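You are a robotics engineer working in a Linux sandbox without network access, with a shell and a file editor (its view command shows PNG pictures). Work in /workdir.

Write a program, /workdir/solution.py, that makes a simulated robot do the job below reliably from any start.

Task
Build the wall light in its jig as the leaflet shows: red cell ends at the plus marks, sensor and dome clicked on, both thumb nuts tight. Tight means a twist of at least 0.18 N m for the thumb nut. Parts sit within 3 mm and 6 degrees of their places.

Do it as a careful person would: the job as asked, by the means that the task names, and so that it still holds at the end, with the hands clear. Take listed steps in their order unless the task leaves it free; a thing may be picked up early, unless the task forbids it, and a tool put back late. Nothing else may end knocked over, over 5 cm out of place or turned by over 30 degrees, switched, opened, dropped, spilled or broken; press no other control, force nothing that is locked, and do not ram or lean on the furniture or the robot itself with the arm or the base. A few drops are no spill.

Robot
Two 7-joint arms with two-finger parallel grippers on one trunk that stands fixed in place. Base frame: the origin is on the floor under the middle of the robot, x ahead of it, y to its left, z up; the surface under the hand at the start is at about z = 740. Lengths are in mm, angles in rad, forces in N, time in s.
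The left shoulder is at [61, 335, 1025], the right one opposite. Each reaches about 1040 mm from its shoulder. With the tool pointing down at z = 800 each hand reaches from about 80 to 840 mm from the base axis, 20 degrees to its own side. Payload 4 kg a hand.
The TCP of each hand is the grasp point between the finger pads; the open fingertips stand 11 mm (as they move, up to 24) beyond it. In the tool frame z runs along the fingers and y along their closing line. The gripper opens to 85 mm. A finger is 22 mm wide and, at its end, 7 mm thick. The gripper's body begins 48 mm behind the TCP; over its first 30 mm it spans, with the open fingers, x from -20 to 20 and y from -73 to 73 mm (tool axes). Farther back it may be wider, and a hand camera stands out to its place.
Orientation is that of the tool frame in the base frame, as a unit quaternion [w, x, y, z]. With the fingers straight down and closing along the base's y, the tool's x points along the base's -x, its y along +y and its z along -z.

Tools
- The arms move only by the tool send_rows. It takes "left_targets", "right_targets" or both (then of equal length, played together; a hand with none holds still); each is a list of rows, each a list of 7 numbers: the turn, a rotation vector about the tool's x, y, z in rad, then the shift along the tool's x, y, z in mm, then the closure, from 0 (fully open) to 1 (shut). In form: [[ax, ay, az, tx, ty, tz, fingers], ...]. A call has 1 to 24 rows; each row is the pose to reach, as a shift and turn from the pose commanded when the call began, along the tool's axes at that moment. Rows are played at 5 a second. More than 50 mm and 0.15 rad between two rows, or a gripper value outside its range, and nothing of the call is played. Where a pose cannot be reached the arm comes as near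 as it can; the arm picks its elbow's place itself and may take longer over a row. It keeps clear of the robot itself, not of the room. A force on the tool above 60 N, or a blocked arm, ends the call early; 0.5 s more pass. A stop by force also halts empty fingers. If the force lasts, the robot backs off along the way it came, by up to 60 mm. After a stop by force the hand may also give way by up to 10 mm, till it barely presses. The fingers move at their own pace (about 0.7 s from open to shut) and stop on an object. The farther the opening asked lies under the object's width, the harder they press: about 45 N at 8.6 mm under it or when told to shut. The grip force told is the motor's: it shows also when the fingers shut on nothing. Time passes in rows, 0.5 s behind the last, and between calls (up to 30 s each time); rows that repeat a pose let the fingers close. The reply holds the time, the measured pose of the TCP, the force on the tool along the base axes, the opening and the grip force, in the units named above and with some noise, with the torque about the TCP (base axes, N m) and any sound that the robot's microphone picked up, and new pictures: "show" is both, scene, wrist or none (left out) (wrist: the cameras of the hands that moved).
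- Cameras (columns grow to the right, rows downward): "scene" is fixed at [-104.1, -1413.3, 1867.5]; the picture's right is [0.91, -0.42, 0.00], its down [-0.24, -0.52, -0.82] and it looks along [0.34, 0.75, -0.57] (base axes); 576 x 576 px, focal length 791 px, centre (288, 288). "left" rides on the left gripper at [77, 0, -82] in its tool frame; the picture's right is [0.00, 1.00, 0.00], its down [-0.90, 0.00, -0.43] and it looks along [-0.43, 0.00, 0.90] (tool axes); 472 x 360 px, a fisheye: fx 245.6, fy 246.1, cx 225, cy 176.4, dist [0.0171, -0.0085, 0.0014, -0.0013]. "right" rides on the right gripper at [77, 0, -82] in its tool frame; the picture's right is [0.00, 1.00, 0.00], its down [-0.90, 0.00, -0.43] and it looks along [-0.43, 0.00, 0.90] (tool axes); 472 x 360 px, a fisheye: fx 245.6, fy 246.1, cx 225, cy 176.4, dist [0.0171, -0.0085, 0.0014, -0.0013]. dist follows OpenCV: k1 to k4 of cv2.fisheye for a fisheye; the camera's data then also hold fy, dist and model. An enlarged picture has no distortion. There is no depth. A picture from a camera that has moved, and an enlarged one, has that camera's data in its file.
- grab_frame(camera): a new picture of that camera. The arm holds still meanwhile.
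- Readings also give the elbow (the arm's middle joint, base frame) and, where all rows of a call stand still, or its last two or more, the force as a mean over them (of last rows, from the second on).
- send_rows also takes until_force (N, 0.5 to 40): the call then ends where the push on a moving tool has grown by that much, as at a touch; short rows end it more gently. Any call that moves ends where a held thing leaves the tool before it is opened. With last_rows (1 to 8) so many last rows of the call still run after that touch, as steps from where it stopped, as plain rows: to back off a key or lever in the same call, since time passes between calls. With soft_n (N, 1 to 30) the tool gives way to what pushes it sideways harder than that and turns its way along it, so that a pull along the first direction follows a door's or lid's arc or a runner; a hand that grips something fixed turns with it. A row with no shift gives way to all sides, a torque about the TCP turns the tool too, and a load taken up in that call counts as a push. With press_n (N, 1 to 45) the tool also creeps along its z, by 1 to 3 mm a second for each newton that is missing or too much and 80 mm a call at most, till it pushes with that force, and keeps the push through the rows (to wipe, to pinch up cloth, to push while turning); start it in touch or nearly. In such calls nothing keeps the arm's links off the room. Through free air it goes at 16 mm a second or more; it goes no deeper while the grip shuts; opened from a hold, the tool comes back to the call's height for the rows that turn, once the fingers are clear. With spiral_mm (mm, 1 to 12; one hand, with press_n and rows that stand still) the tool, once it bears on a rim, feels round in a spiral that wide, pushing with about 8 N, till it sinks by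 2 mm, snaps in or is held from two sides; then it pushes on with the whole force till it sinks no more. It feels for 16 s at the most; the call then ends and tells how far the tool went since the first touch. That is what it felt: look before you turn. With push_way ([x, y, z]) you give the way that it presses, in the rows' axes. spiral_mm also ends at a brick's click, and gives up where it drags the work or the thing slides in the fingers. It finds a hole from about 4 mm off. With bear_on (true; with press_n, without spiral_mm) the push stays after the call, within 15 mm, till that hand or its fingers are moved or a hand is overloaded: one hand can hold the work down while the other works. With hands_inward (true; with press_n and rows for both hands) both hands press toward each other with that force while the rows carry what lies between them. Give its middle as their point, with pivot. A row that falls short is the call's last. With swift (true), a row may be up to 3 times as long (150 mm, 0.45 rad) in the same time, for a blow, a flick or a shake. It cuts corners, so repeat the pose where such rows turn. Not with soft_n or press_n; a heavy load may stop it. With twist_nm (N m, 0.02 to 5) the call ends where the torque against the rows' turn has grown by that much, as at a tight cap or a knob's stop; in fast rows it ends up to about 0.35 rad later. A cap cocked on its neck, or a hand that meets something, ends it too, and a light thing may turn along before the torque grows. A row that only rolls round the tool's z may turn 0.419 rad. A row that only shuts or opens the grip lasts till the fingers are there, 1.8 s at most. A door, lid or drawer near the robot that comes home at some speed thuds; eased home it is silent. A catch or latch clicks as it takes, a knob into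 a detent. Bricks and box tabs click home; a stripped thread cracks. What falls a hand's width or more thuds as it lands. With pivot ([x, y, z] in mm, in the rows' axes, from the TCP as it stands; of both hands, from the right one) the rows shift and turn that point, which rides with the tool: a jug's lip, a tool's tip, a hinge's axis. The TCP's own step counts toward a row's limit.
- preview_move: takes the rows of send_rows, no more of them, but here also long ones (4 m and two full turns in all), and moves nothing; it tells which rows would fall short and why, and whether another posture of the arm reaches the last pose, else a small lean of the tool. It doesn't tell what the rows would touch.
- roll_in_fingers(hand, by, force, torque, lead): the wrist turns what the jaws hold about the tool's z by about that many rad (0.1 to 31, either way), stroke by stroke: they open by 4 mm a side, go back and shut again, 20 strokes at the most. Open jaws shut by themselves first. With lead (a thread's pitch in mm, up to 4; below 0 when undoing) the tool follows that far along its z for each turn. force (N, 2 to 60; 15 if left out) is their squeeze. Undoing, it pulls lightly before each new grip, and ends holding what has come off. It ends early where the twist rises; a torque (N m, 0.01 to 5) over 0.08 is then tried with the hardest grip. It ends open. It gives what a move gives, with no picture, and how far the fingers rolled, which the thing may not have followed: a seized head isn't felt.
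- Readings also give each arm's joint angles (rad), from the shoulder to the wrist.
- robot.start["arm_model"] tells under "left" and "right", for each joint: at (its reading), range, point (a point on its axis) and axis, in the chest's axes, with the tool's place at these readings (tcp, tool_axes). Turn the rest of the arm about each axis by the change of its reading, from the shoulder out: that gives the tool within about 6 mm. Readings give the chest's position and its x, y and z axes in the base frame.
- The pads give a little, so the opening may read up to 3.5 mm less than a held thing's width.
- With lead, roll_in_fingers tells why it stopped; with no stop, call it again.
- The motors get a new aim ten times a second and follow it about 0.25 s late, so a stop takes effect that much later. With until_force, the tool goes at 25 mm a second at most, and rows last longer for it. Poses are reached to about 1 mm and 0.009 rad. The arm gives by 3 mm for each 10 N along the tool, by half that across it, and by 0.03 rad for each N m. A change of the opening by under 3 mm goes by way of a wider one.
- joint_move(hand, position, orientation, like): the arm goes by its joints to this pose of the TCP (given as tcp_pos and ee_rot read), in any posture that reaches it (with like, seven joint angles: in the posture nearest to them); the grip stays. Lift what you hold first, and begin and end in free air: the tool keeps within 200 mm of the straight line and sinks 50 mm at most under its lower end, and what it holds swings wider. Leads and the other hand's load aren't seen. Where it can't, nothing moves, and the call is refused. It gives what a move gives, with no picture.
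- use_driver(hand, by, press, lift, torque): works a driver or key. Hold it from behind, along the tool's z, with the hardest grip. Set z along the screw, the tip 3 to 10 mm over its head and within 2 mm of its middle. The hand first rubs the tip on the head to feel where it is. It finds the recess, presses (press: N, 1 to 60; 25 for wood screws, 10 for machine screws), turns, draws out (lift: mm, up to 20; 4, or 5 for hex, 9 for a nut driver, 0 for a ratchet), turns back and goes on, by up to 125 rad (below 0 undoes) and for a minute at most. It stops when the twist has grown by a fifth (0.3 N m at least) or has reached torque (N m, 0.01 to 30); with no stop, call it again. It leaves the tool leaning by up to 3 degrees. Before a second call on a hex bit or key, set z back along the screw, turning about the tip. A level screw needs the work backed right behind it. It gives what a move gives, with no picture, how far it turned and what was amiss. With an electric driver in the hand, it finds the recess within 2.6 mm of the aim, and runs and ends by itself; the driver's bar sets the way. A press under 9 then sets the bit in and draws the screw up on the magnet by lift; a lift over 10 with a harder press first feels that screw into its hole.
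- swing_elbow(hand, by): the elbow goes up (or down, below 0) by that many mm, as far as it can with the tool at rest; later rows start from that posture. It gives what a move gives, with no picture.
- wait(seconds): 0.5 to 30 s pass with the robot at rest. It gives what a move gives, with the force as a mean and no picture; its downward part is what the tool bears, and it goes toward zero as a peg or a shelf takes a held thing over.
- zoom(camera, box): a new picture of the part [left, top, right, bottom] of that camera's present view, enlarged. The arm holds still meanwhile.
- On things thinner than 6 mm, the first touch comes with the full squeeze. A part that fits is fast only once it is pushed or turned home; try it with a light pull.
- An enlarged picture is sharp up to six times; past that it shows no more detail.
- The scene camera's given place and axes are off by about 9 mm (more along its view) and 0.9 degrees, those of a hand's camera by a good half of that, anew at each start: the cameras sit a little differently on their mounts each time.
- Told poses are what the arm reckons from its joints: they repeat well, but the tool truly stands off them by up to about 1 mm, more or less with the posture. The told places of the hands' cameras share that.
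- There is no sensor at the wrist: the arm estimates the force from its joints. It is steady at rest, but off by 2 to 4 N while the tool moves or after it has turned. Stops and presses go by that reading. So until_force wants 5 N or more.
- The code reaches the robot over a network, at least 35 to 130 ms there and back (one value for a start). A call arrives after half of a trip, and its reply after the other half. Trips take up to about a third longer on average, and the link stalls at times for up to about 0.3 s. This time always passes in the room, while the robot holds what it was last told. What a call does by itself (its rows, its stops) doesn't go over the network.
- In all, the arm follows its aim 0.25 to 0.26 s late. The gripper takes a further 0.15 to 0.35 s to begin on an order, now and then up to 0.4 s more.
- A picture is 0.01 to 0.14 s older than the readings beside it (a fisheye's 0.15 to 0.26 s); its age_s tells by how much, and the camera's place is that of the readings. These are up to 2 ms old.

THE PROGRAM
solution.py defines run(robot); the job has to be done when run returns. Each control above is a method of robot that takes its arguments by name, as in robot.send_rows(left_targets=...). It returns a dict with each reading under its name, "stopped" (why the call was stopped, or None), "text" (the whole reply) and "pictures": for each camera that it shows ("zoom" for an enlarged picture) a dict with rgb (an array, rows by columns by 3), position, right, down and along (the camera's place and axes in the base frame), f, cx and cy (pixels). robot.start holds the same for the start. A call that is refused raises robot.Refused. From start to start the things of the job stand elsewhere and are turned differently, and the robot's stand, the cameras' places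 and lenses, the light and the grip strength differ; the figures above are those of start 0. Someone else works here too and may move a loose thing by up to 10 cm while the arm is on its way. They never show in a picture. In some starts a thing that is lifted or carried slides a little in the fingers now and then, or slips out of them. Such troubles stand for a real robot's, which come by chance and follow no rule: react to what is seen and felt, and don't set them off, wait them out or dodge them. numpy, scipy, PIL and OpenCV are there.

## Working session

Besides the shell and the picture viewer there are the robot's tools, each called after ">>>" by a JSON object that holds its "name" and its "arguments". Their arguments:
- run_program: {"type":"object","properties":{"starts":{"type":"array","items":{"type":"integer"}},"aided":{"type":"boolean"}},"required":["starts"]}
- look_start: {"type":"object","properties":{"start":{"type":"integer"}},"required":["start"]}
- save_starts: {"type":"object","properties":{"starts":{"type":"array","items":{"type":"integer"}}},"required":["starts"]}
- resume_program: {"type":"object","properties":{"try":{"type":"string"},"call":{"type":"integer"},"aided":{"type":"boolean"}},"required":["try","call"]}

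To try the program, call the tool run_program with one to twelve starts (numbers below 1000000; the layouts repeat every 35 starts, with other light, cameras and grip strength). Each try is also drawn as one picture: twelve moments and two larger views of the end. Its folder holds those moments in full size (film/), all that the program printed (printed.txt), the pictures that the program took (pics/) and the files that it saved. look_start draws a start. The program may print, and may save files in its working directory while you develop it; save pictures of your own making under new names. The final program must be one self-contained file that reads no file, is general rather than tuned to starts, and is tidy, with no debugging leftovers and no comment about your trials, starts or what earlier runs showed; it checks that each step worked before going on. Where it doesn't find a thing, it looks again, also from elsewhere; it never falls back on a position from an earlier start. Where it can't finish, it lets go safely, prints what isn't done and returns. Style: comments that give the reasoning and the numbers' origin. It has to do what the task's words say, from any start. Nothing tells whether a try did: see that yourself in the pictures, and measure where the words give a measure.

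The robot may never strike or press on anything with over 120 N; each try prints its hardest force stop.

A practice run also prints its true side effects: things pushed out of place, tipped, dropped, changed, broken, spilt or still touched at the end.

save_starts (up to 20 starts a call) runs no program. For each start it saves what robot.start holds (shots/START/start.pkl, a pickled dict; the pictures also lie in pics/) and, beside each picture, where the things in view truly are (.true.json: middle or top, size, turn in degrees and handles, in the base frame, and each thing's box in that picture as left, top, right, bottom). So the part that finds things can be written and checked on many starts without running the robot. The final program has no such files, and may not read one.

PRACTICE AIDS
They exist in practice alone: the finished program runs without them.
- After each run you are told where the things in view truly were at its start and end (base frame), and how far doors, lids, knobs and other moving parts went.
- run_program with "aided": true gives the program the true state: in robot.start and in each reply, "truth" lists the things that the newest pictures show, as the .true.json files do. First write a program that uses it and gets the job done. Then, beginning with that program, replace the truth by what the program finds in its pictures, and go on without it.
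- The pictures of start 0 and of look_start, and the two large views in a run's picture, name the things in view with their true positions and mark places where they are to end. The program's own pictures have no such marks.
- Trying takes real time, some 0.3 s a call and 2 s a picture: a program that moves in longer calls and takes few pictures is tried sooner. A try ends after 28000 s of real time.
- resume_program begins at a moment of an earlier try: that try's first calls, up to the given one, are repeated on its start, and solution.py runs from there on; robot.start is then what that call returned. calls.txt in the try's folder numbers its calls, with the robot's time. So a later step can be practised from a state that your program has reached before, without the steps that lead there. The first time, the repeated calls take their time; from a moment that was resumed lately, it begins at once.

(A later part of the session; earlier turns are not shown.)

View /workdir/tmp/m.png

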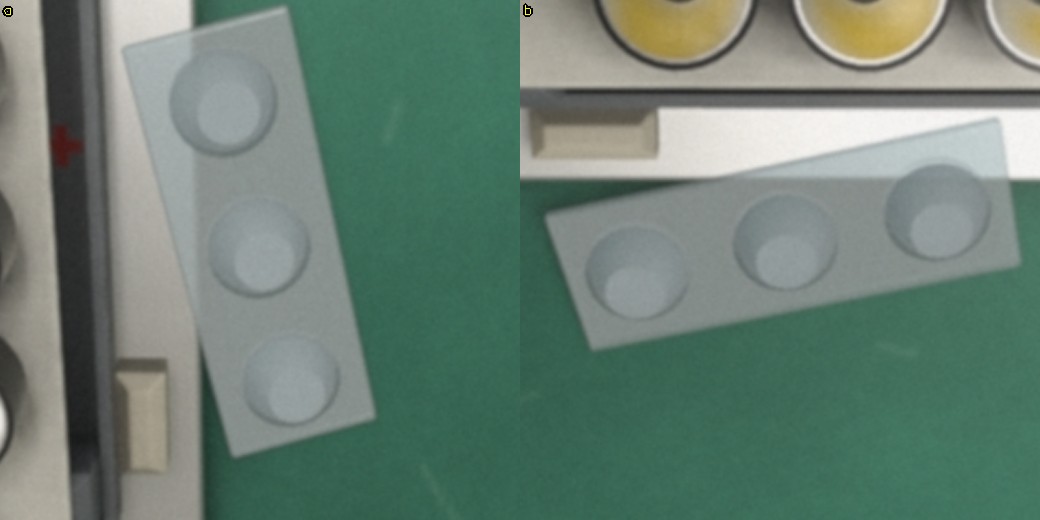

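```bash
cd /workdir; wc -l src/*.py; cat src/01_*.py src/02_*.py
```

```text
   191 src/01_geometry.py
   174 src/02_parts.py
   202 src/03_vision.py
   237 src/04_find.py
   245 src/05_arm.py
   212 src/06_plan.py
   241 src/07_bench.py
   409 src/08_job.py
  1911 total
"""Build the sensor wall light in its jig, in the order of the leaflet.

Every part has a model of its edges. The hand cameras first find the parts by colour and outline,
then the model is fitted to a close-up: before the grip, in the hand above the seat, and in the seat
after letting go. Lengths are in mm, angles in rad, forces in N; a pose is a 4 x 4 matrix.
"""
import contextlib
import functools
import itertools
import re
import typing

import cv2
import numpy as np
from numpy.linalg import inv, norm
from scipy import ndimage, sparse
from scipy.spatial import cKDTree
from scipy.spatial.transform import Rotation

UP = np.array([0.0, 0.0, 1.0])


# ---------------------------------------------------------------------------------------- geometry

def pose(shift=(0, 0, 0), turn=(0, 0, 0)):
    """A pose from a position and a rotation, which is a vector or a matrix."""
    turn = np.array(turn, float)
    T = np.eye(4)
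    T[:3, :3] = turn if turn.ndim == 2 else cv2.Rodrigues(turn)[0]
    T[:3, 3] = shift
    return T


def flat(x=0.0, y=0.0, z=0.0, yaw=0.0):
    return pose((x, y, z), (0, 0, yaw))


def nudge(six):
    return pose(six[:3], six[3:6])


def raised(T, height):
    return flat(z=height) @ T


def apply(T, points):
    """Points carried by a pose, or by each of a stack of poses."""
    points = np.asarray(points, float)
    if T.ndim == 2:
        return points @ T[:3, :3].T + T[:3, 3]
    return points @ T[:, :3, :3].transpose(0, 2, 1) + T[:, None, :3, 3]


def unit(v):
    return v / (norm(v, axis=-1, keepdims=True) + 1e-12)


def wrap(angle, period=2 * np.pi):
    return (angle + period / 2) % period - period / 2


def turn_of(T):
    return Rotation.from_matrix(T[:3, :3]).as_rotvec()


def swing(a, b):
    """The shortest turn that takes direction a to direction b."""
    axis = np.cross(a, b)
    return unit(axis) * np.arctan2(norm(axis), np.dot(a, b))


def yaw_of(T):
    return np.arctan2(T[1, 0], T[0, 0])


def tilt_of(T):
    return np.arccos(np.clip(T[2, 2], -1, 1))


def close(a, b, distance, angle):
    return norm(a[:3, 3] - b[:3, 3]) < distance and norm(turn_of(inv(a) @ b)) < angle


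def ramp(value, zero, one):
    return np.clip((value - zero) / (one - zero), 0, 1)


def rect(length, width, z, x=0.0, y=0.0):
    return np.array([[x + a * length / 2, y + b * width / 2, z] for a, b in ((1, -1), (1, 1), (-1, 1), (-1, -1))])


def disc(diameter, z, x=0.0, y=0.0, n=32):
    """A polygon whose sides touch the circle, since edges are sampled at the middle of the sides."""
    a = np.arange(n) * 2 * np.pi / n
    r = diameter / 2 / np.cos(np.pi / n)
    return np.c_[x + r * np.cos(a), y + r * np.sin(a), np.full(n, z)]


class Chart:
    """A grid over a part of the bench: rows run along x, columns along y."""

    def __init__(self, low, high, cell):
        self.low, self.cell = np.array(low[:2], float), cell
        self.size = tuple(4 * np.ceil((high[:2] - self.low) / cell / 4).astype(int))

    def points(self, z):
        return np.dstack([np.moveaxis(np.indices(self.size), 0, -1) * self.cell + self.low, np.full(self.size, z)])

    def fill(self, image, points, value):
        corners = ((points[:, :2] - self.low) / self.cell * 16)[:, ::-1].round().astype(np.int32)
        cv2.fillConvexPoly(image, cv2.convexHull(corners), float(value), shift=4)

    def read(self, image, points):
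        cells = np.clip(((points[..., :2] - self.low) / self.cell).round().astype(int), 0, np.array(self.size) - 1)
        return image[cells[..., 0], cells[..., 1]]


class Shape:
    """Convex solids, and points along their edges, each with the normals of the faces that meet there."""

    def __init__(self, step=1.0):
        self.step = step
        self.solids = []
        self.edges = np.zeros((0, 4, 3))  # point, tangent, normal, normal

    def _sample(self, lines):
        counts = np.clip(np.round(norm(lines[:, 1] - lines[:, 0], axis=1) / self.step), 1, 70).astype(int)
        share = np.concatenate([(np.arange(k) + 0.5) / k for k in counts])[:, None]
        a, b, first, second = np.repeat(lines, counts, 0).transpose(1, 0, 2)
        self.edges = np.r_[self.edges, np.stack([a + share * (b - a), unit(b - a), first, second], 1)]

    def loft(self, *rings, at=None, edges=True, solid=True):
        """Add the solid through these rings, which run anticlockwise and are listed from the bottom up."""
        here = np.array(rings) if at is None else apply(at, rings)
        after = np.roll(here, -1, 1)
        sides = unit(np.cross(after[:-1] - here[:-1], here[1:] - here[:-1]))
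        top = np.broadcast_to(unit(np.cross(here[0, 1] - here[0, 0], here[0, 2] - here[0, 1])), here[:1].shape)
        faces = np.concatenate([-top, sides, top])
        if edges:
            self._sample(np.stack([here, after, faces[:-1], faces[1:]], 2).reshape(-1, 4, 3))
            self._sample(np.stack([here[:-1], here[1:], sides, np.roll(sides, 1, 1)], 2).reshape(-1, 4, 3))
        if solid:
            normals = np.r_[faces[0, :1], sides.reshape(-1, 3), faces[-1, :1]]
            through = np.r_[here[0, :1], here[:-1].reshape(-1, 3), here[-1, :1]]
            self.solids.append((normals, (normals * through).sum(1), here.reshape(-1, 3)))
        return self

    def box(self, length, width, bottom, top, x=0.0, y=0.0, **how):
        return self.loft(rect(length, width, bottom, x, y), rect(length, width, top, x, y), **how)

    def lathe(self, *profile, x=0.0, n=32, **how):
        """Add a round solid; the profile lists (diameter, height)."""
        return self.loft(*[disc(d, z, x, n=n) for d, z in profile], **how)

    def mark(self, ring, at=np.eye(4)):
        """Add an outline that lies on a face: a hole or a print."""
        ring = apply(at, ring)
        up = np.broadcast_to(at[:3, 2], ring.shape)
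        self._sample(np.stack([ring, np.roll(ring, -1, 0), up, 0 * up], 1))
        return self

    def include(self, other, at):
        """Add another shape at a pose."""
        edges = other.edges @ at[:3, :3].T
        edges[:, 0] += at[:3, 3]
        self.edges = np.r_[self.edges, edges]
        for normals, offsets, corners in other.solids:
            turned = normals @ at[:3, :3].T
            self.solids.append((turned, offsets + turned @ at[:3, 3], apply(at, corners)))

    def hides(self, points, eye):
        """Which points lie behind one of the solids, seen from the eye."""
        way = unit(eye - points)
        hidden = np.zeros(len(points), bool)
        for normals, offsets, corners in self.solids:
            middle = corners.mean(0)
            near = np.flatnonzero((way @ (eye - middle)) ** 2
                                  > ((eye - middle) ** 2).sum() - ((corners - middle) ** 2).sum(1).max())
            rate = way[near] @ normals.T
            cut = (offsets - 0.05 - points[near] @ normals.T) / np.where(abs(rate) < 1e-9, 1e-9, rate)
            hidden[near] |= np.where(rate < 0, cut, 0).max(1, initial=0) < np.where(rate >= 0, cut, 1e9).min(1)
        return hidden

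    def outline(self, eye):
        """Points and tangents of the silhouettes and creases that the eye sees."""
        point, _, first, second = self.edges.transpose(1, 0, 2)
        a, b = ((eye - point) * first).sum(1) > 0, ((eye - point) * second).sum(1) > 0
        seen = self.edges[(a != b) | (a & ((first * second).sum(1) < 0.82)), :2]
        return seen[~self.hides(seen[:, 0], eye)]


# ------------------------------------------------------------------------------------------- parts
# All sizes are measured from close-ups. A part's frame lies in the middle of its underside, x along it.

BOTH = (1, -1)
STUDS = (127, -127)
LEDS = (96, 65, 34, -34, -65, -96)
BAYS = (55.5, -13.5, -82.5)


def jig_shape():
    shape = Shape(1.5).box(329, 88.7, -6, -0.6, edges=False).mark(rect(329, 88.7, -0.6))
    for a in BOTH:
        for length, width, x, y in [(10.3, 39.7, 145.5 * a, 0)] + [(23.7, 10.3, 114.8 * a, 32.7 * b) for b in BOTH]:
            shape.loft(rect(length, width, 0, x, y), rect(length, width, 7.85, x, y),
                       rect(length - 5.6, width - 5.6, 10.75, x, y))
        for b in BOTH:
            shape.mark(disc(8.4, 0.3, 155.5 * a, 35.9 * b, 16))
    return shape


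def rack_shape():
    shape = Shape(1.5).box(134, 80, 0, 4)
    for x, a, b in itertools.product((-44, 0, 44), BOTH, BOTH):
        shape.box(3, 6, 4, 12, x + 11.2 * a, 22 * b)
    return shape


def case_shape():
    """The board's bay and the plus marks are toward +x."""
    shape = Shape().box(279, 53, 0, 3.6, edges=False)
    for a, x in zip(BOTH, STUDS):
        shape.box(279.8, 2.8, 0.2, 11.4, y=25.5 * a).box(2.8, 48.2, 0.2, 11.4, 138.5 * a)
        shape.box(24.8, 2, 3.6, 9.7, 104.9, 19.55 * a)
        shape.loft(rect(17.7, 46.4, 3.6, x), rect(17.7, 46.4, 22.1, x), rect(13.1, 41.8, 25.1, x))
        shape.lathe((5, 25), (5, 46.5), x=x, n=16).lathe((5, 46.5), (5, 60.1), (3, 61.3), x=x, n=16)
    for x in (-116.9, -48, 20.9, 89.8):
        shape.box(2.7, 24.9, 3.6, 17.55, x)
    arm = np.array([[4.05, -1.25, 3.7], [4.05, 1.25, 3.7], [1.25, 1.25, 3.7]])
    plus = np.concatenate([apply(flat(yaw=k * np.pi / 2), arm) for k in range(4)])
    for x in BAYS:
        for a, b in itertools.product(BOTH, BOTH):
            shape.box(5.8, 2.8, 3.6, 12.9, x + 22 * a, 11.1 * b)
        for y in (-18.5, 0, 18.5):
            shape.mark(plus, flat(x + 27, y))
    return shape


def board_shape():
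    shape = Shape(0.7).box(25.5, 35.9, 0.1, 1.6).box(13.7, 13.7, 1.6, 18)
    for a, b in itertools.product(BOTH, BOTH):
        shape.box(5.9, 4, 1.6, 3, 6 * a, 13 * b)
    return shape


def cell_shape():
    """The red end is toward +x; as a solid of its own it gives an edge where the colour changes."""
    plus, minus = (pose((0, 0, 9), (0, side * np.pi / 2, 0)) for side in BOTH)
    return (Shape().lathe((15.9, -32.4), (18.35, -31.6), (18.35, 19.55), at=plus).mark(disc(12.5, 32.5), minus)
            .lathe((18.4, 19.55), (18.4, 30.8), (16.5, 31.6), at=plus).mark(disc(6.4, 32.4, n=16), plus))


def strip_shape():
    shape = Shape().box(268.8, 40, 0, 1.6)
    for a, x in zip(BOTH, STUDS):
        shape.mark(disc(6.05, 1.6, x, n=16)).box(24.6, 1.8, 1.6, 4.8, y=11.4 * a).box(1.8, 24.6, 1.6, 4.8, 11.4 * a)
    for x in LEDS:
        shape.lathe((9.05, 1.6), (9.05, 2.9), (5.2, 6.15), x=x, n=24)
    return shape


def cup_shape():
    underside = pose(turn=(np.pi, 0, 0))
    return Shape().lathe((26.7, 0), (26.9, 16.1)).mark(disc(24.3, 16.1)).mark(disc(11, 0), underside)


def lens_shape():
    shape = Shape().box(91.9, 32.75, 8.6, 10.4)
    for x in (-31, 0, 31):
        shape.lathe((12, 0), (20, 8.6), x=x, n=12, edges=False)
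    return shape


def hood_shape():
    shape = Shape().box(280, 54, 0, 37).lathe((20.7, 37), (20.7, 39.85), (18.6, 40.9)).mark(disc(14.5, 40.9))
    for x in STUDS:
        shape.mark(disc(6.2, 37, x, n=16))
    for x in LEDS:
        shape.mark(disc(23.7, 37, x))
    return shape


def nut_shape():
    """The knob's side is fluted, so of the knob only the top has a clean rim."""
    return (Shape(0.7).lathe((13.5, 0), (13.5, 5)).lathe((25, 5), (24.05, 14.6), edges=False)
            .lathe((24.05, 14.4), (24.05, 14.6), solid=False).mark(disc(5.6, 14.6)))


def tip_reach(width):
    """How far the fingertips stand beyond the TCP: they ride on 57.5 mm links, at 11 mm when open."""
    return np.sqrt(57.5 ** 2 - (width / 2 - 5.5) ** 2) - 33


@functools.lru_cache(None)
def hand_shape(width):
    """What the gripper hides from its camera at this opening, in the tool frame and a little oversize."""
    inner, tip = width / 2 - 0.4, tip_reach(width)
    shape = Shape().box(62, 76, -110, -62, edges=False)
    for side in (flat(), flat(yaw=np.pi)):
        def section(depth, near, far, z):
            return rect(depth, far - near, z, y=(near + far) / 2)
        shape.loft(section(23, inner, inner + 7, tip - 38), section(23, inner, inner + 7, tip - 2), at=side, edges=False)
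        shape.loft(section(29, inner + 4, inner + 16, tip - 38), section(24, inner + 4, inner + 15, tip - 7),
                   at=side, edges=False)
        shape.loft(section(41, 5, 78, -85), section(41, inner, inner + 38, tip - 45),
                   section(41, inner, inner + 18, tip - 35), at=side, edges=False)
    return shape


# The side of the two shut pads that faces the camera: a mark whose place in the tool frame never changes.
PAD_SIDE = pose((11, 0, 4.5), (0, np.pi / 2, 0))
PADS = Shape(0.3).mark(rect(34, 11.31, 0)).mark(rect(34, 1.5, 0))
FINGERS = Shape(0.3).mark(np.array([(16.9, 11.8, 0), (-4, 12, 0), (-8.3, 9.8, 0), (-8.3, -9.8, 0), (-4, -12, 0), (16.9, -11.8, 0)]))


class Kind:
    """A sort of thing. `paint` lists (colour, outline) as it looks from above; `ways` is how many turns about
    z look alike, 0 for a round thing; `crisp` is the support that its edges get where they truly are."""

    def __init__(self, name, shape, paint, ways, crisp):
        self.name, self.shape, self.paint, self.ways, self.crisp = name, shape, paint, ways, crisp
        self.corners = np.concatenate([solid[2] for solid in shape.solids])
        self.radius = norm(self.corners[:, :2], axis=1).max()
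        self.height = self.corners[:, 2].max()


JIG = Kind('jig', jig_shape(), [('pale', rect(329, 88, 0))], 2, 0.35)
RACK = Kind('rack', rack_shape(), [('grey', rect(134, 80, 0))], 2, 0.3)
CASE = Kind('back case', case_shape(), [('grey', rect(280, 54, 0))], 1, 0.25)
BOARD = Kind('driver board', board_shape(), [('resin', rect(25, 35, 0)), ('grey', rect(14, 14, 0))], 2, 0.28)
CELL = Kind('cell', cell_shape(), [('blue', rect(53, 18, 0, -6)), ('red', rect(12, 18, 0, 26.5))], 1, 0.55)
STRIP = Kind('lamp strip', strip_shape(), [('white', rect(267, 40, 0))], 2, 0.35)
SENSOR = Kind('sensor', Shape(0.7).box(19.9, 19.9, 0.2, 14).lathe((8.9, 14), (8.9, 17.4)),
              [('orange', rect(20, 20, 0)), (None, disc(9, 0))], 4, 0.45)
CUP = Kind('reflector cup', cup_shape(), [('plain', disc(27, 0)), ('glitter', disc(15, 0))], 0, 0.52)
LENS = Kind('lens', lens_shape(), [('haze', rect(92, 33, 0))], 2, 0.6)
HOOD = Kind('hood', hood_shape(), [('yellow', rect(280, 54, 0))] + [(None, disc(24, 0, x)) for x in LEDS], 2, 0.45)
NUT = Kind('thumb nut', nut_shape(), [('black', disc(25, 0))], 0, 0.5)
DOME = Kind('dome', Shape(0.7).lathe((25.9, 0.2), (25.9, 8.9), (23.1, 13.9), (20.7, 15.9), (16, 17.3), (8, 18.8)),
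            [('pale', disc(24, 0))], 0, 0.64)
STUD = Kind('stud', Shape(0.3).lathe((5, 0), (5, 11.1), (3, 12.3)), [], 0, 0.4)  # what stands out of the hood

KIT = {JIG: 1, RACK: 1, CASE: 1, BOARD: 1, CELL: 3, STRIP: 1, SENSOR: 1, CUP: 6, LENS: 2, HOOD: 1, NUT: 2, DOME: 1}
RESTS_AT = {JIG: 5.8, STRIP: 12}  # above the bench: the jig's frame is on top of its plate, the strip lies on two rests


class Grip(typing.NamedTuple):
    """How a part is held: the fingers close along its y."""
    width: float
    middle: float  # height of the faces that the pads press on
    tips: float  # height of the fingertips, which must clear both the bench and the part's seat
    entry: float  # how far above its seat the part is clear of what guides it
    slide: float = 0  # how far off its middle it may be held
    roll: float = 0  # how far the hand may lean across the closing line before the higher finger misses it


GRIPS = {CASE: Grip(54, 6.5, 1.5, 11, 30, 0.07), BOARD: Grip(14, 12, 6, 21), CELL: Grip(18.2, 9, 1.5, 14, 5, 0.2),
         STRIP: Grip(40, 0.8, -9, 37, 30, 0.12), SENSOR: Grip(20, 10, 6, 3.5), CUP: Grip(26.8, 9, 3, 5),
         LENS: Grip(33, 9.5, 1, 8, 15, 0.15), HOOD: Grip(54, 27, 16, 50, 30, 0.2),
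         NUT: Grip(25.2, 9.5, 4, 13), DOME: Grip(25.8, 5, 1.5, 4)}
SOCKET = Grip(24.6, 3.2, 1.7, 37)  # the pads slide off the thin edge of a strip that lies flat on the mat
STUD_BLOCK = Grip(19, 17, 13, 0)  # a case that lies too far out is fetched nearer by one of these,
RAKE = Grip(25, 9.5, 2.5, 0)  # and such a lens is drawn nearer with the open fingers
```

```bash
cd /workdir; cat src/03_*.py src/04_*.py
```

```text
# ------------------------------------------------------------------------------------------ vision

def doubled(way):
    """Directions as vectors of twice their angle, since an edge runs both ways."""
    return np.stack([way[..., 0] ** 2 - way[..., 1] ** 2, 2 * way.prod(-1)], -1)


class View:
    """A picture from a hand camera, with the tool's pose and opening and the camera's pose on the tool."""

    def __init__(self, picture, hand, width, mount):
        self.hand, self.width, self.pose = hand, width, hand @ mount
        self.rgb = np.asarray(picture['rgb'], np.float32)
        self.focal = np.array([picture['f'], picture.get('fy', picture['f'])])
        self.centre = np.array([picture['cx'], picture['cy']])
        self.fisheye = picture['dist'] if picture.get('model') == 'fisheye' else None
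        # The square root evens out the grain, so that edges between dark faces count too.
        self.tones = cv2.GaussianBlur(np.sqrt(self.rgb + 8) * 16, (0, 0), 0.8)

    def pixels(self, q):
        """Where points given in the camera's frame show."""
        if self.fisheye is None:
            return q[..., :2] / np.maximum(q[..., 2:], 1e-3) * self.focal + self.centre
        r = norm(q[..., :2], axis=-1, keepdims=True) + 1e-9
        t = np.minimum(np.arctan2(r, q[..., 2:]), 1.5)
        return q[..., :2] / r * t * np.polyval([*self.fisheye[::-1], 1], t * t) * self.focal + self.centre

    def project(self, points):
        return self.pixels(apply(inv(self.pose), points))

    def scale(self, points):
        """Pixels to a mm at these points."""
        return self.focal[0] / np.median(norm(points - self.pose[:3, 3], axis=-1))

    def at_height(self, at, z):
        """A measured pose moved to its known height along the line from the camera to the pads,
        since along that line both the camera's place and a thing's distance are least sure."""
        line = (self.hand @ PAD_SIDE - self.pose)[:3, 3]
        return pose(line * (z - at[2, 3]) / line[2]) @ at

    def shows(self, points, covers=()):
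        """Which points are in the picture and not behind the hand or one of the covers (shape, pose)."""
        uv = self.project(points)
        clear = (uv > 3).all(1) & (uv < np.array(self.rgb.shape[1::-1]) - 4).all(1)
        if self.fisheye is not None:
            clear &= norm((uv - self.centre) / self.focal, axis=1) < 1.05  # the lens ends here
        for shape, at in [(hand_shape(round(self.width)), self.hand), *covers]:
            back = inv(at)
            clear[clear] = ~shape.hides(apply(back, points[clear]), apply(back, self.pose[:3, 3]))
        return clear

    def outline(self, shape, at, covers=()):
        edges = shape.outline(apply(inv(at), self.pose[:3, 3]))
        return edges[self.shows(apply(at, edges[:, 0]), covers)]

    @staticmethod
    def read(image, uv, how=cv2.INTER_LINEAR):
        uv = uv.astype(np.float32)
        return cv2.remap(image, uv[..., 0], uv[..., 1], how, borderMode=cv2.BORDER_REPLICATE)

    def levelled(self, spot, half, cell):
        """This view as a camera in the same place would have it looking straight down, cut to a square round
        a spot. In it a thing keeps its looks as it moves sideways."""
        chart, eye = Chart(spot - half, spot + half, cell), self.pose[:3, 3]
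        row, column = (eye[:2] - chart.low) / cell
        smooth = cv2.GaussianBlur(self.rgb, (0, 0), 0.4 * cell * self.scale(spot))
        picture = dict(rgb=self.read(smooth, self.project(chart.points(spot[2]))),
                       f=(eye[2] - spot[2]) / cell, cx=column, cy=row)
        return View(picture, self.hand, self.width, inv(self.hand) @ pose(eye, [[0, 1, 0], [1, 0, 0], [0, 0, -1]]))

    def trace(self, edges, seen_at):
        """Pixels and directions of the edges of a shape whose pose in the camera's frame is seen_at."""
        uv = self.pixels(apply(seen_at, edges[:, 0]))
        return uv, unit(self.pixels(apply(seen_at, edges[:, 0] + 0.1 * edges[:, 1])) - uv)

    def mat(self):
        """The colour of the bench's green mat in this picture, if it shows."""
        r, g, b = self.rgb.transpose(2, 0, 1)
        green = (g > 1.3 * r + 5) & (g > b)
        return np.median(self.rgb[green], 0) if green.mean() > 0.02 else None

    def grain(self):
        """The way the edges run at each pixel, doubled; near 1 long at a clear edge."""
        gx, gy = (cv2.Sobel(self.tones, -1, a, 1 - a, scale=1 / 8) for a in (1, 0))
        xx, yy, xy = (gx * gx).sum(2), (gy * gy).sum(2), (gx * gy).sum(2)
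        field = np.dstack([yy - xx, -2 * xy]) / (cv2.dilate(xx + yy, None) + 9)[..., None]
        field[[0, -1]] = field[:, [0, -1]] = 0
        return field

    def discount(self, known):
        """Take out of the grain what known things (shape, pose) account for, lest it support something else."""
        field = np.zeros_like(self.grain)
        for k, (shape, at) in enumerate(known):
            radius = int(1.2 * self.scale(at[:3, 3]) + 1)
            for uv, way in zip(*self.trace(self.outline(shape, at, known[:k] + known[k + 1:]), inv(self.pose) @ at)):
                cv2.circle(field, uv.round().astype(int).tolist(), radius, doubled(way).tolist(), -1)
        self.grain -= field * (field * self.grain).sum(2, keepdims=True).clip(0)

    def support(self, edges, poses, blur=0.0):
        """For each pose, how well edges in the picture run along these edges: 0 by chance, 1 at best."""
        field = cv2.GaussianBlur(self.grain, (0, 0), blur) if blur else self.grain
        uv, way = self.trace(edges, inv(self.pose) @ poses)
        return (self.read(field, uv) * doubled(way)).sum(-1).mean(-1)

    def match(self, edges, seen_at, reach):
        """Search across each edge for the picture's edge: its pixels, the normals, and weights."""
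        uv, way = self.trace(edges, seen_at)
        across = way[:, ::-1] * [1, -1]
        steps = np.arange(-np.ceil(reach) - 1.5, np.ceil(reach) + 1.6, 0.5)
        line = uv[:, None] + steps[:, None] * across[:, None]
        profile = sum(self.read(self.tones, line + a * way[:, None], cv2.INTER_CUBIC) for a in (-1.5, 0, 1.5)) / 3
        slope = norm(profile[:, 2:] - profile[:, :-2], axis=2)
        before, here, after, steps = slope[:, :-2], slope[:, 1:-1], slope[:, 2:], steps[2:-2]
        peaks = np.where((here >= before) & (here > after), here, 0)
        best = np.argmax(peaks / (peaks + 8) * np.exp(-1.1 * (steps / reach) ** 2), 1)
        before, here, after = (a[np.arange(len(best)), best] for a in (before, peaks, after))
        offset = steps[best] + np.clip(0.25 * (after - before) / np.maximum(2 * here - before - after, 1e-6), -1, 1)
        return uv + offset[:, None] * across, across, here ** 2 / (here ** 2 + 25)


def adjust(sights, spread, reaches, start=None):
    """Robust least squares on edges. A sight is (view, edges, function from the unknowns to the shape's
    pose in the camera's frame); `spread` is how far each unknown is expected to be off zero."""
    spread = np.array(spread, float)
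    x = np.zeros(len(spread)) if start is None else np.array(start, float)
    free = np.flatnonzero(spread)
    for reach in reaches:
        matches = [view.match(edges, seen_at(x), reach) for view, edges, seen_at in sights]

        def misses(y):
            return np.concatenate([((view.pixels(apply(seen_at(y), edges[:, 0])) - uv) * across).sum(1)
                                   for (view, edges, seen_at), (uv, across, _) in zip(sights, matches)])
        miss, trust = misses(x), np.concatenate([m[2] for m in matches])
        slopes = np.array([(misses(x + 1e-3 * np.diag(spread)[k]) - miss) / 1e-3 for k in free]).T
        step = np.zeros(len(free))
        for _ in range(6):
            # Neighbouring points err alike, so ten of them count as one.
            weight = 0.1 * trust / (1 + ((miss + slopes @ step) / (reach / 3.5)) ** 2)
            step = -np.linalg.solve(slopes.T @ (slopes * weight[:, None]) + np.eye(len(free)),
                                    slopes.T @ (weight * miss) + x[free] / spread[free])
        x[free] += step * spread[free]
    return x


def nudges(six):
    poses = np.tile(np.eye(4), (len(six), 1, 1))
    poses[:, :3, 3], poses[:, :3, :3] = six[:, :3], Rotation.from_rotvec(six[:, 3:]).as_matrix()
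    return poses


def search(seen, guess, spans):
    """The nudge within +-spans (shifts, then turns) with most support, from a coarse grid to ever finer ones.
    The grid lies along the principal directions of motion in the picture, so its steps are alike in pixels."""
    seen = [(view, edges[::len(edges) // 150 + 1], len(edges)) for view, edges in seen]
    probes = guess @ nudges(np.r_[np.zeros((1, 6)), 0.01 * np.diag(spans)])
    uv = np.concatenate([view.project(apply(probes, edges[:, 0])) for view, edges, _ in seen], 1)
    axes, extents, _ = np.linalg.svd((uv[1:] - uv[0]).reshape(6, -1) / 0.01 / np.sqrt(uv.shape[1]), full_matrices=False)
    limits = abs(axes).sum(0) * extents
    step = 1.5
    while np.prod(2 * np.round(limits / step) + 1) > 3000:
        step *= 1.15
    best, counts = np.zeros((1, 6)), np.round(limits / step)
    while step > 0.9:
        moves = np.stack(np.meshgrid(*[np.arange(-n, n + 1) for n in counts]), -1).reshape(-1, 6)
        shares = np.unique((best[:, None] + moves * step / (extents + 1e-9) @ axes.T).reshape(-1, 6).round(6), axis=0)
        shares = shares[abs(shares).max(1) < 1.25]
        poses = guess @ nudges(shares * spans)
        score = sum(weight * view.support(edges, poses, 0.35 * step) for view, edges, weight in seen)
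        best = shares[np.argsort(-score)[:30]]
        step /= 2
        counts = np.minimum(np.round(limits / step), 1)
    return best[0] * spans


def fit(views, shape, guess, spread, spans=None, covers=()):
    """The pose near `guess` at which the shape best fits the views, and the support that it has there.
    With `spans` a search comes first, since the edges alone pull only from a few pixels off."""
    def outlines(at):
        found = [(view, view.outline(shape, at, covers)) for view in views]
        return [(view, edges) for view, edges in found if len(edges) >= 12]
    seen, x = outlines(guess), np.zeros(6)
    if seen and spans is not None:
        x = search(seen, guess, np.array(spans, float))
        seen = outlines(guess @ nudge(x))
    if not seen:
        return guess, 0.0
    sights = [(view, edges, lambda y, T=inv(view.pose) @ guess: T @ nudge(y)) for view, edges in seen]
    at = guess @ nudge(adjust(sights, spread, (5, 4, 3, 2, 2), x))
    return at, np.average([view.support(edges, at[None])[0] for view, edges in seen],
                          weights=[len(edges) for _, edges in seen])


def fit_lengthwise(views, shape, guess, covers):
    """A long part's sides fit anywhere along it, and its holes or LEDs every 31 mm: find where most of it fits."""
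    def evidence(result):
        return (result[1] - 0.3) * sum(len(view.outline(shape, result[0], covers)) for view in views)
    return max((fit(views, shape, guess @ flat(shift), (9, 1, 1, 0.01, 0.01, 0.01), (13, 1, 0, 0, 0, 0), covers)
                for shift in range(-93, 94, 31)), key=evidence)


# ---------------------------------------------------------------------------------- finding things

MAT = np.float32([58, 100, 86])  # the green of the bench's mat in average light


class Thing:
    """A thing on the bench, with a score for how surely it is what it seems."""

    def __init__(self, kind, at, score=2.5):
        self.kind, self.pose, self.score = kind, at, score

    @property
    def middle(self):
        return apply(self.pose, (0, 0, self.kind.height / 2))

    @property
    def points(self):
        return apply(self.pose, self.kind.shape.edges[::3, 0])

    def covers(self, point, margin=0.0):
        hull = cv2.convexHull(apply(self.pose, self.kind.corners)[:, :2].astype(np.float32))
        return cv2.pointPolygonTest(hull, (float(point[0]), float(point[1])), True) > -margin


def top_view(views, chart, z):
    """The views as one picture of the plane at height z, each spot taken from those that see it nearest and
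    steepest. The mat serves as a colour card, which undoes exposure and colour cast."""
    points = chart.points(z)
    total, weights = np.zeros(points.shape), np.full(chart.size, 1e-30)
    for view in views:
        seen = view.shows(points[::4, ::4].reshape(-1, 3)).reshape(chart.size[0] // 4, -1)
        seen = cv2.erode(seen.astype(np.uint8), None).repeat(4, 0).repeat(4, 1)
        gain = 1.0 if view.mat is None else MAT / view.mat
        ray = points - view.pose[:3, 3]
        weight = seen * (300 * ray[..., 2] ** 2 / norm(ray, axis=2) ** 3) ** 10
        total += view.read(view.rgb, view.project(points)) * gain * weight[..., None]
        weights += weight
    return (total / weights[..., None]).astype(np.float32)


def colours(top):
    """How far each spot of a top view has each colour. The mat reads warm -0.25, cool -0.07, light 81."""
    r, g, b = top.transpose(2, 0, 1)
    warm, cool, light = (r - g) / (r + g + 10), (b - g) / (b + g + 10), top.mean(2)
    plain = ramp(warm, -0.14, -0.07) * ramp(warm, 0.13, 0.07) * ramp(abs(cool), 0.14, 0.08)
    contrast = cv2.morphologyEx(light, cv2.MORPH_GRADIENT, np.ones((3, 3)))
    mat = ramp(warm, -0.1, -0.16) * ramp(cool, 0.03, -0.01)
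    mat_cool = cv2.blur(mat * cool, (31, 31)) / (cv2.blur(mat, (31, 31)) + 1e-3)
    return {
        'mat': mat,
        'plain': plain,
        'black': plain * ramp(light, 115, 90) * (light > 0),
        'grey': plain * ramp(light, 175, 145) * (light > 0),
        'haze': plain * ramp(light, 100, 115),
        'pale': plain * ramp(light, 110, 135),
        'white': plain * ramp(light, 140, 175),
        'glitter': plain * ramp(contrast / (light + 60), 0.12, 0.3),
        'resin': ramp(warm, -0.05, -0.1) * ramp(cool - mat_cool, -0.005, -0.03),
        'yellow': ramp(cool, -0.2, -0.3) * ramp(warm, -0.05, 0) * ramp(warm, 0.2, 0.14),
        'orange': ramp(warm, 0.1, 0.16) * ramp(cool, -0.05, -0.1),
        'red': ramp(warm, 0.12, 0.22) * ramp(cool, -0.14, -0.08),
        'blue': ramp(cool, 0.06, 0.13)}


def outlines_like(kind, maps, chart, count):
    """Up to `count` (score, x, y, yaw) where the kind's colours fill its outline and end there."""
    shrink = 2 if kind.radius > 60 else 1
    cell = chart.cell * shrink
    half = 2 * cell * np.ceil((kind.radius + 14) / cell / 2)
    stamp = Chart((-half, -half), (half, half), cell)
    names = {name for name, _ in kind.paint if name}
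    rim = kind.paint[0][0] if kind.paint[0][0] in ('yellow', 'orange', 'blue') else 'plain'
    bench = bench_outline(maps['mat'])[::shrink, ::shrink]
    maps = {name: cv2.blur(maps[name], (shrink, shrink))[::shrink, ::shrink] for name in names | {rim}}
    turns = int(np.clip(kind.radius, 24, 90) / kind.ways) if kind.ways else 1
    yaws, scores = np.arange(turns) * 2 * np.pi / max(kind.ways, 1) / turns, []
    for yaw in yaws:
        patches = np.zeros(stamp.size, np.uint8)
        for k, (_, outline) in enumerate(kind.paint, 1):
            stamp.fill(patches, apply(flat(yaw=yaw), outline), k)
        away = cv2.distanceTransform((patches == 0).astype(np.uint8), cv2.DIST_L2, 3) * cell
        areas = [(rim, (away > 3) & (away < 11))] + [(name, patches == k) for k, (name, _) in enumerate(kind.paint, 1) if name]
        spill, *filled = [cv2.filter2D(maps[name], -1, area / area.sum()).clip(0) for name, area in areas]
        scores.append(np.prod(filled, 0) ** (1 / len(filled)) * (1 - spill))
    best, found = np.max(scores, 0) * bench, []
    while len(found) < count and best.max() > 0.2:
        i, j = np.unravel_index(best.argmax(), best.shape)
        found.append((best[i, j], *(chart.low + cell * np.array([i, j])), yaws[np.argmax([s[i, j] for s in scores])]))
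        cv2.circle(best, (int(j), int(i)), int(max(18, kind.radius / 2) / cell), 0, -1)
    return found


def best_views(views, kind, at, count):
    """The views that show most of a thing, and largest."""
    points = apply(at, kind.shape.edges[::7, 0])
    worth = np.array([view.shows(points).mean() ** 3 * view.scale(points) for view in views])
    return [views[k] for k in np.argsort(-worth)[:count] if worth[k] > 0.5 * worth.max()]


def right_colour(views, kind, at):
    """Whether a thing has its kind's colour where it seems to lie. Nut, cup and dome have much the same outline;
    in units of the mat's brightness a nut is dark all over (up to 0.8), the dome is light all over (from 1.6),
    and a cup's mirror is both (under 1.1 and over 1.25). From the side they are darker."""
    inside = apply(at, np.concatenate([disc(d, kind.height - (9 if kind is CELL else 2), n=2 * d) for d in (8, 11, 14, 16)]))
    for view in views:
        if view.mat is None or not view.shows(inside).all():
            continue
        rgb = view.read(view.rgb, view.project(inside)[None])
        dark, light = np.percentile(rgb.sum(2) / view.mat.sum(), (10, 90))
        seen = NUT if light < 1.03 else DOME if dark > 1.35 else CUP
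        if kind in (NUT, CUP, DOME) and seen is not kind and (tilt_of(at) < 0.35 or (kind, seen) not in ((CUP, NUT), (DOME, CUP))):
            return False
        shares = colours(rgb * (MAT / view.mat))
        if kind in (SENSOR, CELL) and sum(shares[name].mean() for name, _ in kind.paint if name) < 0.15:
            return False
    return True


def bench_outline(mat):
    """The hull of the mat in a top view; beyond the bench's edge lie things of all colours."""
    inside = np.zeros(mat.shape, np.uint8)
    spots = cv2.findNonZero(cv2.morphologyEx((mat > 0.5).astype(np.uint8), cv2.MORPH_OPEN, np.ones((9, 9))))
    return inside if spots is None else cv2.fillConvexPoly(inside, cv2.convexHull(spots), 1)


def find_things(views, wanted, chart, table):
    """Things lying on the bench as they usually do, the likeliest first; `wanted` counts them by kind."""
    maps = functools.cache(lambda z: colours(top_view(views, chart, table + z)))
    found = []
    for kind, count in wanted.items():
        for score, x, y, yaw in outlines_like(kind, maps(37 if kind is HOOD else 10), chart, count + 3):
            guess = flat(x, y, table + RESTS_AT.get(kind, 0), yaw)
            seen = best_views(views, kind, guess, 2)
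            turn = 11 / kind.radius * bool(kind.ways)
            # The case's outline doesn't tell which end has the board's bay; its inside does.
            at, support = max((fit(seen, kind.shape, guess @ flat(yaw=flip), (9, 9, 1, 0, 0, turn), (9, 9, 0, 0, 0, turn))
                               for flip in ((0, np.pi) if kind is CASE else (0,))), key=lambda result: result[1])
            if score + support / kind.crisp > 1 and right_colour(seen[:1], kind, at):
                found.append(Thing(kind, raised(at, guess[2, 3] - at[2, 3]), score + support / kind.crisp))
    kept = []
    for thing in sorted(found, key=lambda thing: -thing.score):
        rivals = [other for other in kept if {other.kind, thing.kind} != {RACK, CELL}]
        if not any(other.covers(thing.middle) or thing.covers(other.middle) for other in rivals):
            kept.append(thing)
    return kept


def strange_spots(view, kind, things, chart, table):
    """Where something of about this kind's size lies on the mat that is none of the known things."""
    points = chart.points(table + 8)
    top = top_view([view], chart, table + 8)
    known = np.zeros(view.rgb.shape[:2], np.uint8)
    for thing in things:
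        cv2.fillConvexPoly(known, cv2.convexHull(view.project(thing.points).astype(np.int32)), 1)
    mat, unknown = colours(top)['mat'], view.read(cv2.dilate(known, None), view.project(points)) == 0
    strange = (mat < 0.5) & (top[..., 1] > 0) & unknown & (bench_outline(mat) > 0)
    patches, count = ndimage.label(ndimage.binary_opening(strange, np.ones((3, 3))))
    usual = cv2.contourArea(cv2.convexHull(kind.corners[:, :2].astype(np.float32))) / chart.cell ** 2
    return [points[patches == k].mean(0) for k in range(1, count + 1) if 0.2 < (patches == k).sum() / usual < 3]


def postures(kind):
    """The turns in which a fallen part is looked for. A small one may lie any way up, a long one lies about level."""
    def turns(count, ways=1):
        return np.arange(count // ways) * 2 * np.pi / count
    if kind.radius < 30:
        angles = [(yaw, tip, spin) for tip in np.linspace(0, np.pi, 13) for yaw in turns(int(23 * np.sin(tip)) + 1)
                  for spin in turns(24, kind.ways or 24)]
    else:
        angles = [(yaw, 0, 0) for yaw in turns(2 * int(kind.radius), kind.ways)]
        angles += [(0, tip * np.pi / 2, 0) for tip in BOTH if kind is CELL]
    return Rotation.from_euler('ZYZ', angles).as_matrix()


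def locate(views, kind, spot, heights, known, possible):
    """A thing of this kind in any posture near a spot, with its middle at one of the heights, or None. The
    outline of each posture is slid over each view; the best matches of all views together are then fitted."""
    cell, reach = max(1.0, kind.radius / 60), 30 + kind.radius / 4
    across = np.arange(-reach, reach, 1.5 * cell)
    middles = np.stack(np.meshgrid(spot[0] + across, spot[1] + across, heights), -1).reshape(len(across), -1, 3)
    levelled = [view.levelled(spot, kind.radius + reach + 15, cell) for view in views]
    for view in views + levelled:
        view.discount(known)
    fields = [(view, cv2.GaussianBlur(view.grain, (0, 0), 1.0), view.project(middles)) for view in levelled]
    guesses = []
    for turn in postures(kind):
        at, score = pose(spot, turn) @ flat(z=-kind.height / 2), 0
        for view, field, where in fields:
            uv, way = view.trace(kind.shape.outline(apply(inv(at), view.pose[:3, 3])), inv(view.pose) @ at)
            uv = (uv - view.project(spot)).round().astype(int)
            stamp = np.zeros((2 * abs(uv).max() + 1,) * 2 + (2,), np.float32)
            stamp[tuple(uv.T[::-1] + len(stamp) // 2)] = doubled(way)
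            score += view.read(sum(cv2.filter2D(field[..., k], -1, stamp[..., k]) for k in (0, 1)) / norm(stamp), where)
        guesses.append((score.max(), pose(middles.reshape(-1, 3)[score.argmax()] - spot) @ at))
    guesses = guesses[:1] + sorted(guesses, key=lambda guess: -guess[0])[:20 if kind.radius < 30 else 6]
    spans = None if kind.radius < 30 else (6, 6, 10, 0.5 * (kind is not CELL), 0.3, 0.03)
    best, most = None, 0
    for _, guess in guesses:
        at = fit(views, kind.shape, guess, (5, 5, 5, 0.2, 0.2, 0.2), spans)[0] if spans else guess
        for seen in (levelled, views):
            at, support = fit(seen, kind.shape, at, (5, 5, 5, 0.2, 0.2, 0.2), covers=known)
        if kind.radius > 100 and support > 0.5 * kind.crisp:
            at = fit_lengthwise(views, kind.shape, at, known)[0]
            at, support = fit(views, kind.shape, at, (5, 5, 5, 0.2, 0.2, 0.2), (3, 3, 10, 0.1, 0.16, 0.02), known)
        thing = Thing(kind, at, 1 + support / kind.crisp)
        shown, whole = (sum(len(view.outline(kind.shape, at, covers)) for view in views) for covers in (known, ()))
        evidence = (support - 0.1) * shown
        enough = 0.6 * kind.crisp if kind.radius > 100 else max(0.7 * kind.crisp, 0.34)  # a few edges may fit by chance
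        if support > enough and shown > 0.4 * whole and evidence > most and possible(thing) and right_colour(views, kind, at):
            best, most = thing, evidence
    return best


def mount_from_pads(view):
    """The camera's pose on the tool as far as a close-up of the shut pads tells it: all but its tilt."""
    pads = view.hand @ PAD_SIDE
    pads = pads @ nudge(search([(view, np.r_[PADS.edges, FINGERS.edges][:, :2])], pads, np.array([16, 10, 14, 0, 0, 0])))
    sight = view, PADS.edges[:, :2], lambda x: inv(view.pose) @ pads @ nudge(x)
    return PAD_SIDE @ inv(pads @ nudge(adjust([sight], (9, 9, 9, 0.015, 0.015, 0.015), (9, 7, 5, 4, 3, 2)))) @ view.pose


def calibrate(mounts, close_ups, rounds, jig):
    """Both cameras' poses on their tools: the pads fix a camera to its hand, and its tilt
    follows from the jig, which is level and in the same place in every view."""
    def sight(k, view, edges, at):
        return view, edges, lambda x: inv(view.hand @ mounts[k] @ nudge(x[6 * k:])) @ at(x)
    sights = []
    for k, close_up in enumerate(close_ups):
        sights += [sight(k, close_up, PADS.edges[:, :2], lambda x, pads=close_up.hand @ PAD_SIDE: pads)] * 3
        for pair in rounds:
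            edges = pair[k].outline(JIG.shape, jig)
            if len(edges) > 150:
                sights.append(sight(k, pair[k], edges, lambda x: jig @ nudge(x[12:])))
    x = adjust(sights, [4, 4, 4, 0.015, 0.015, 0.015] * 2 + [5, 5, 0.5, 0, 0, 0.02], (8, 6, 5, 4, 3, 3, 2, 2))
    return [mount @ nudge(x[6 * k:]) for k, mount in enumerate(mounts)]
```

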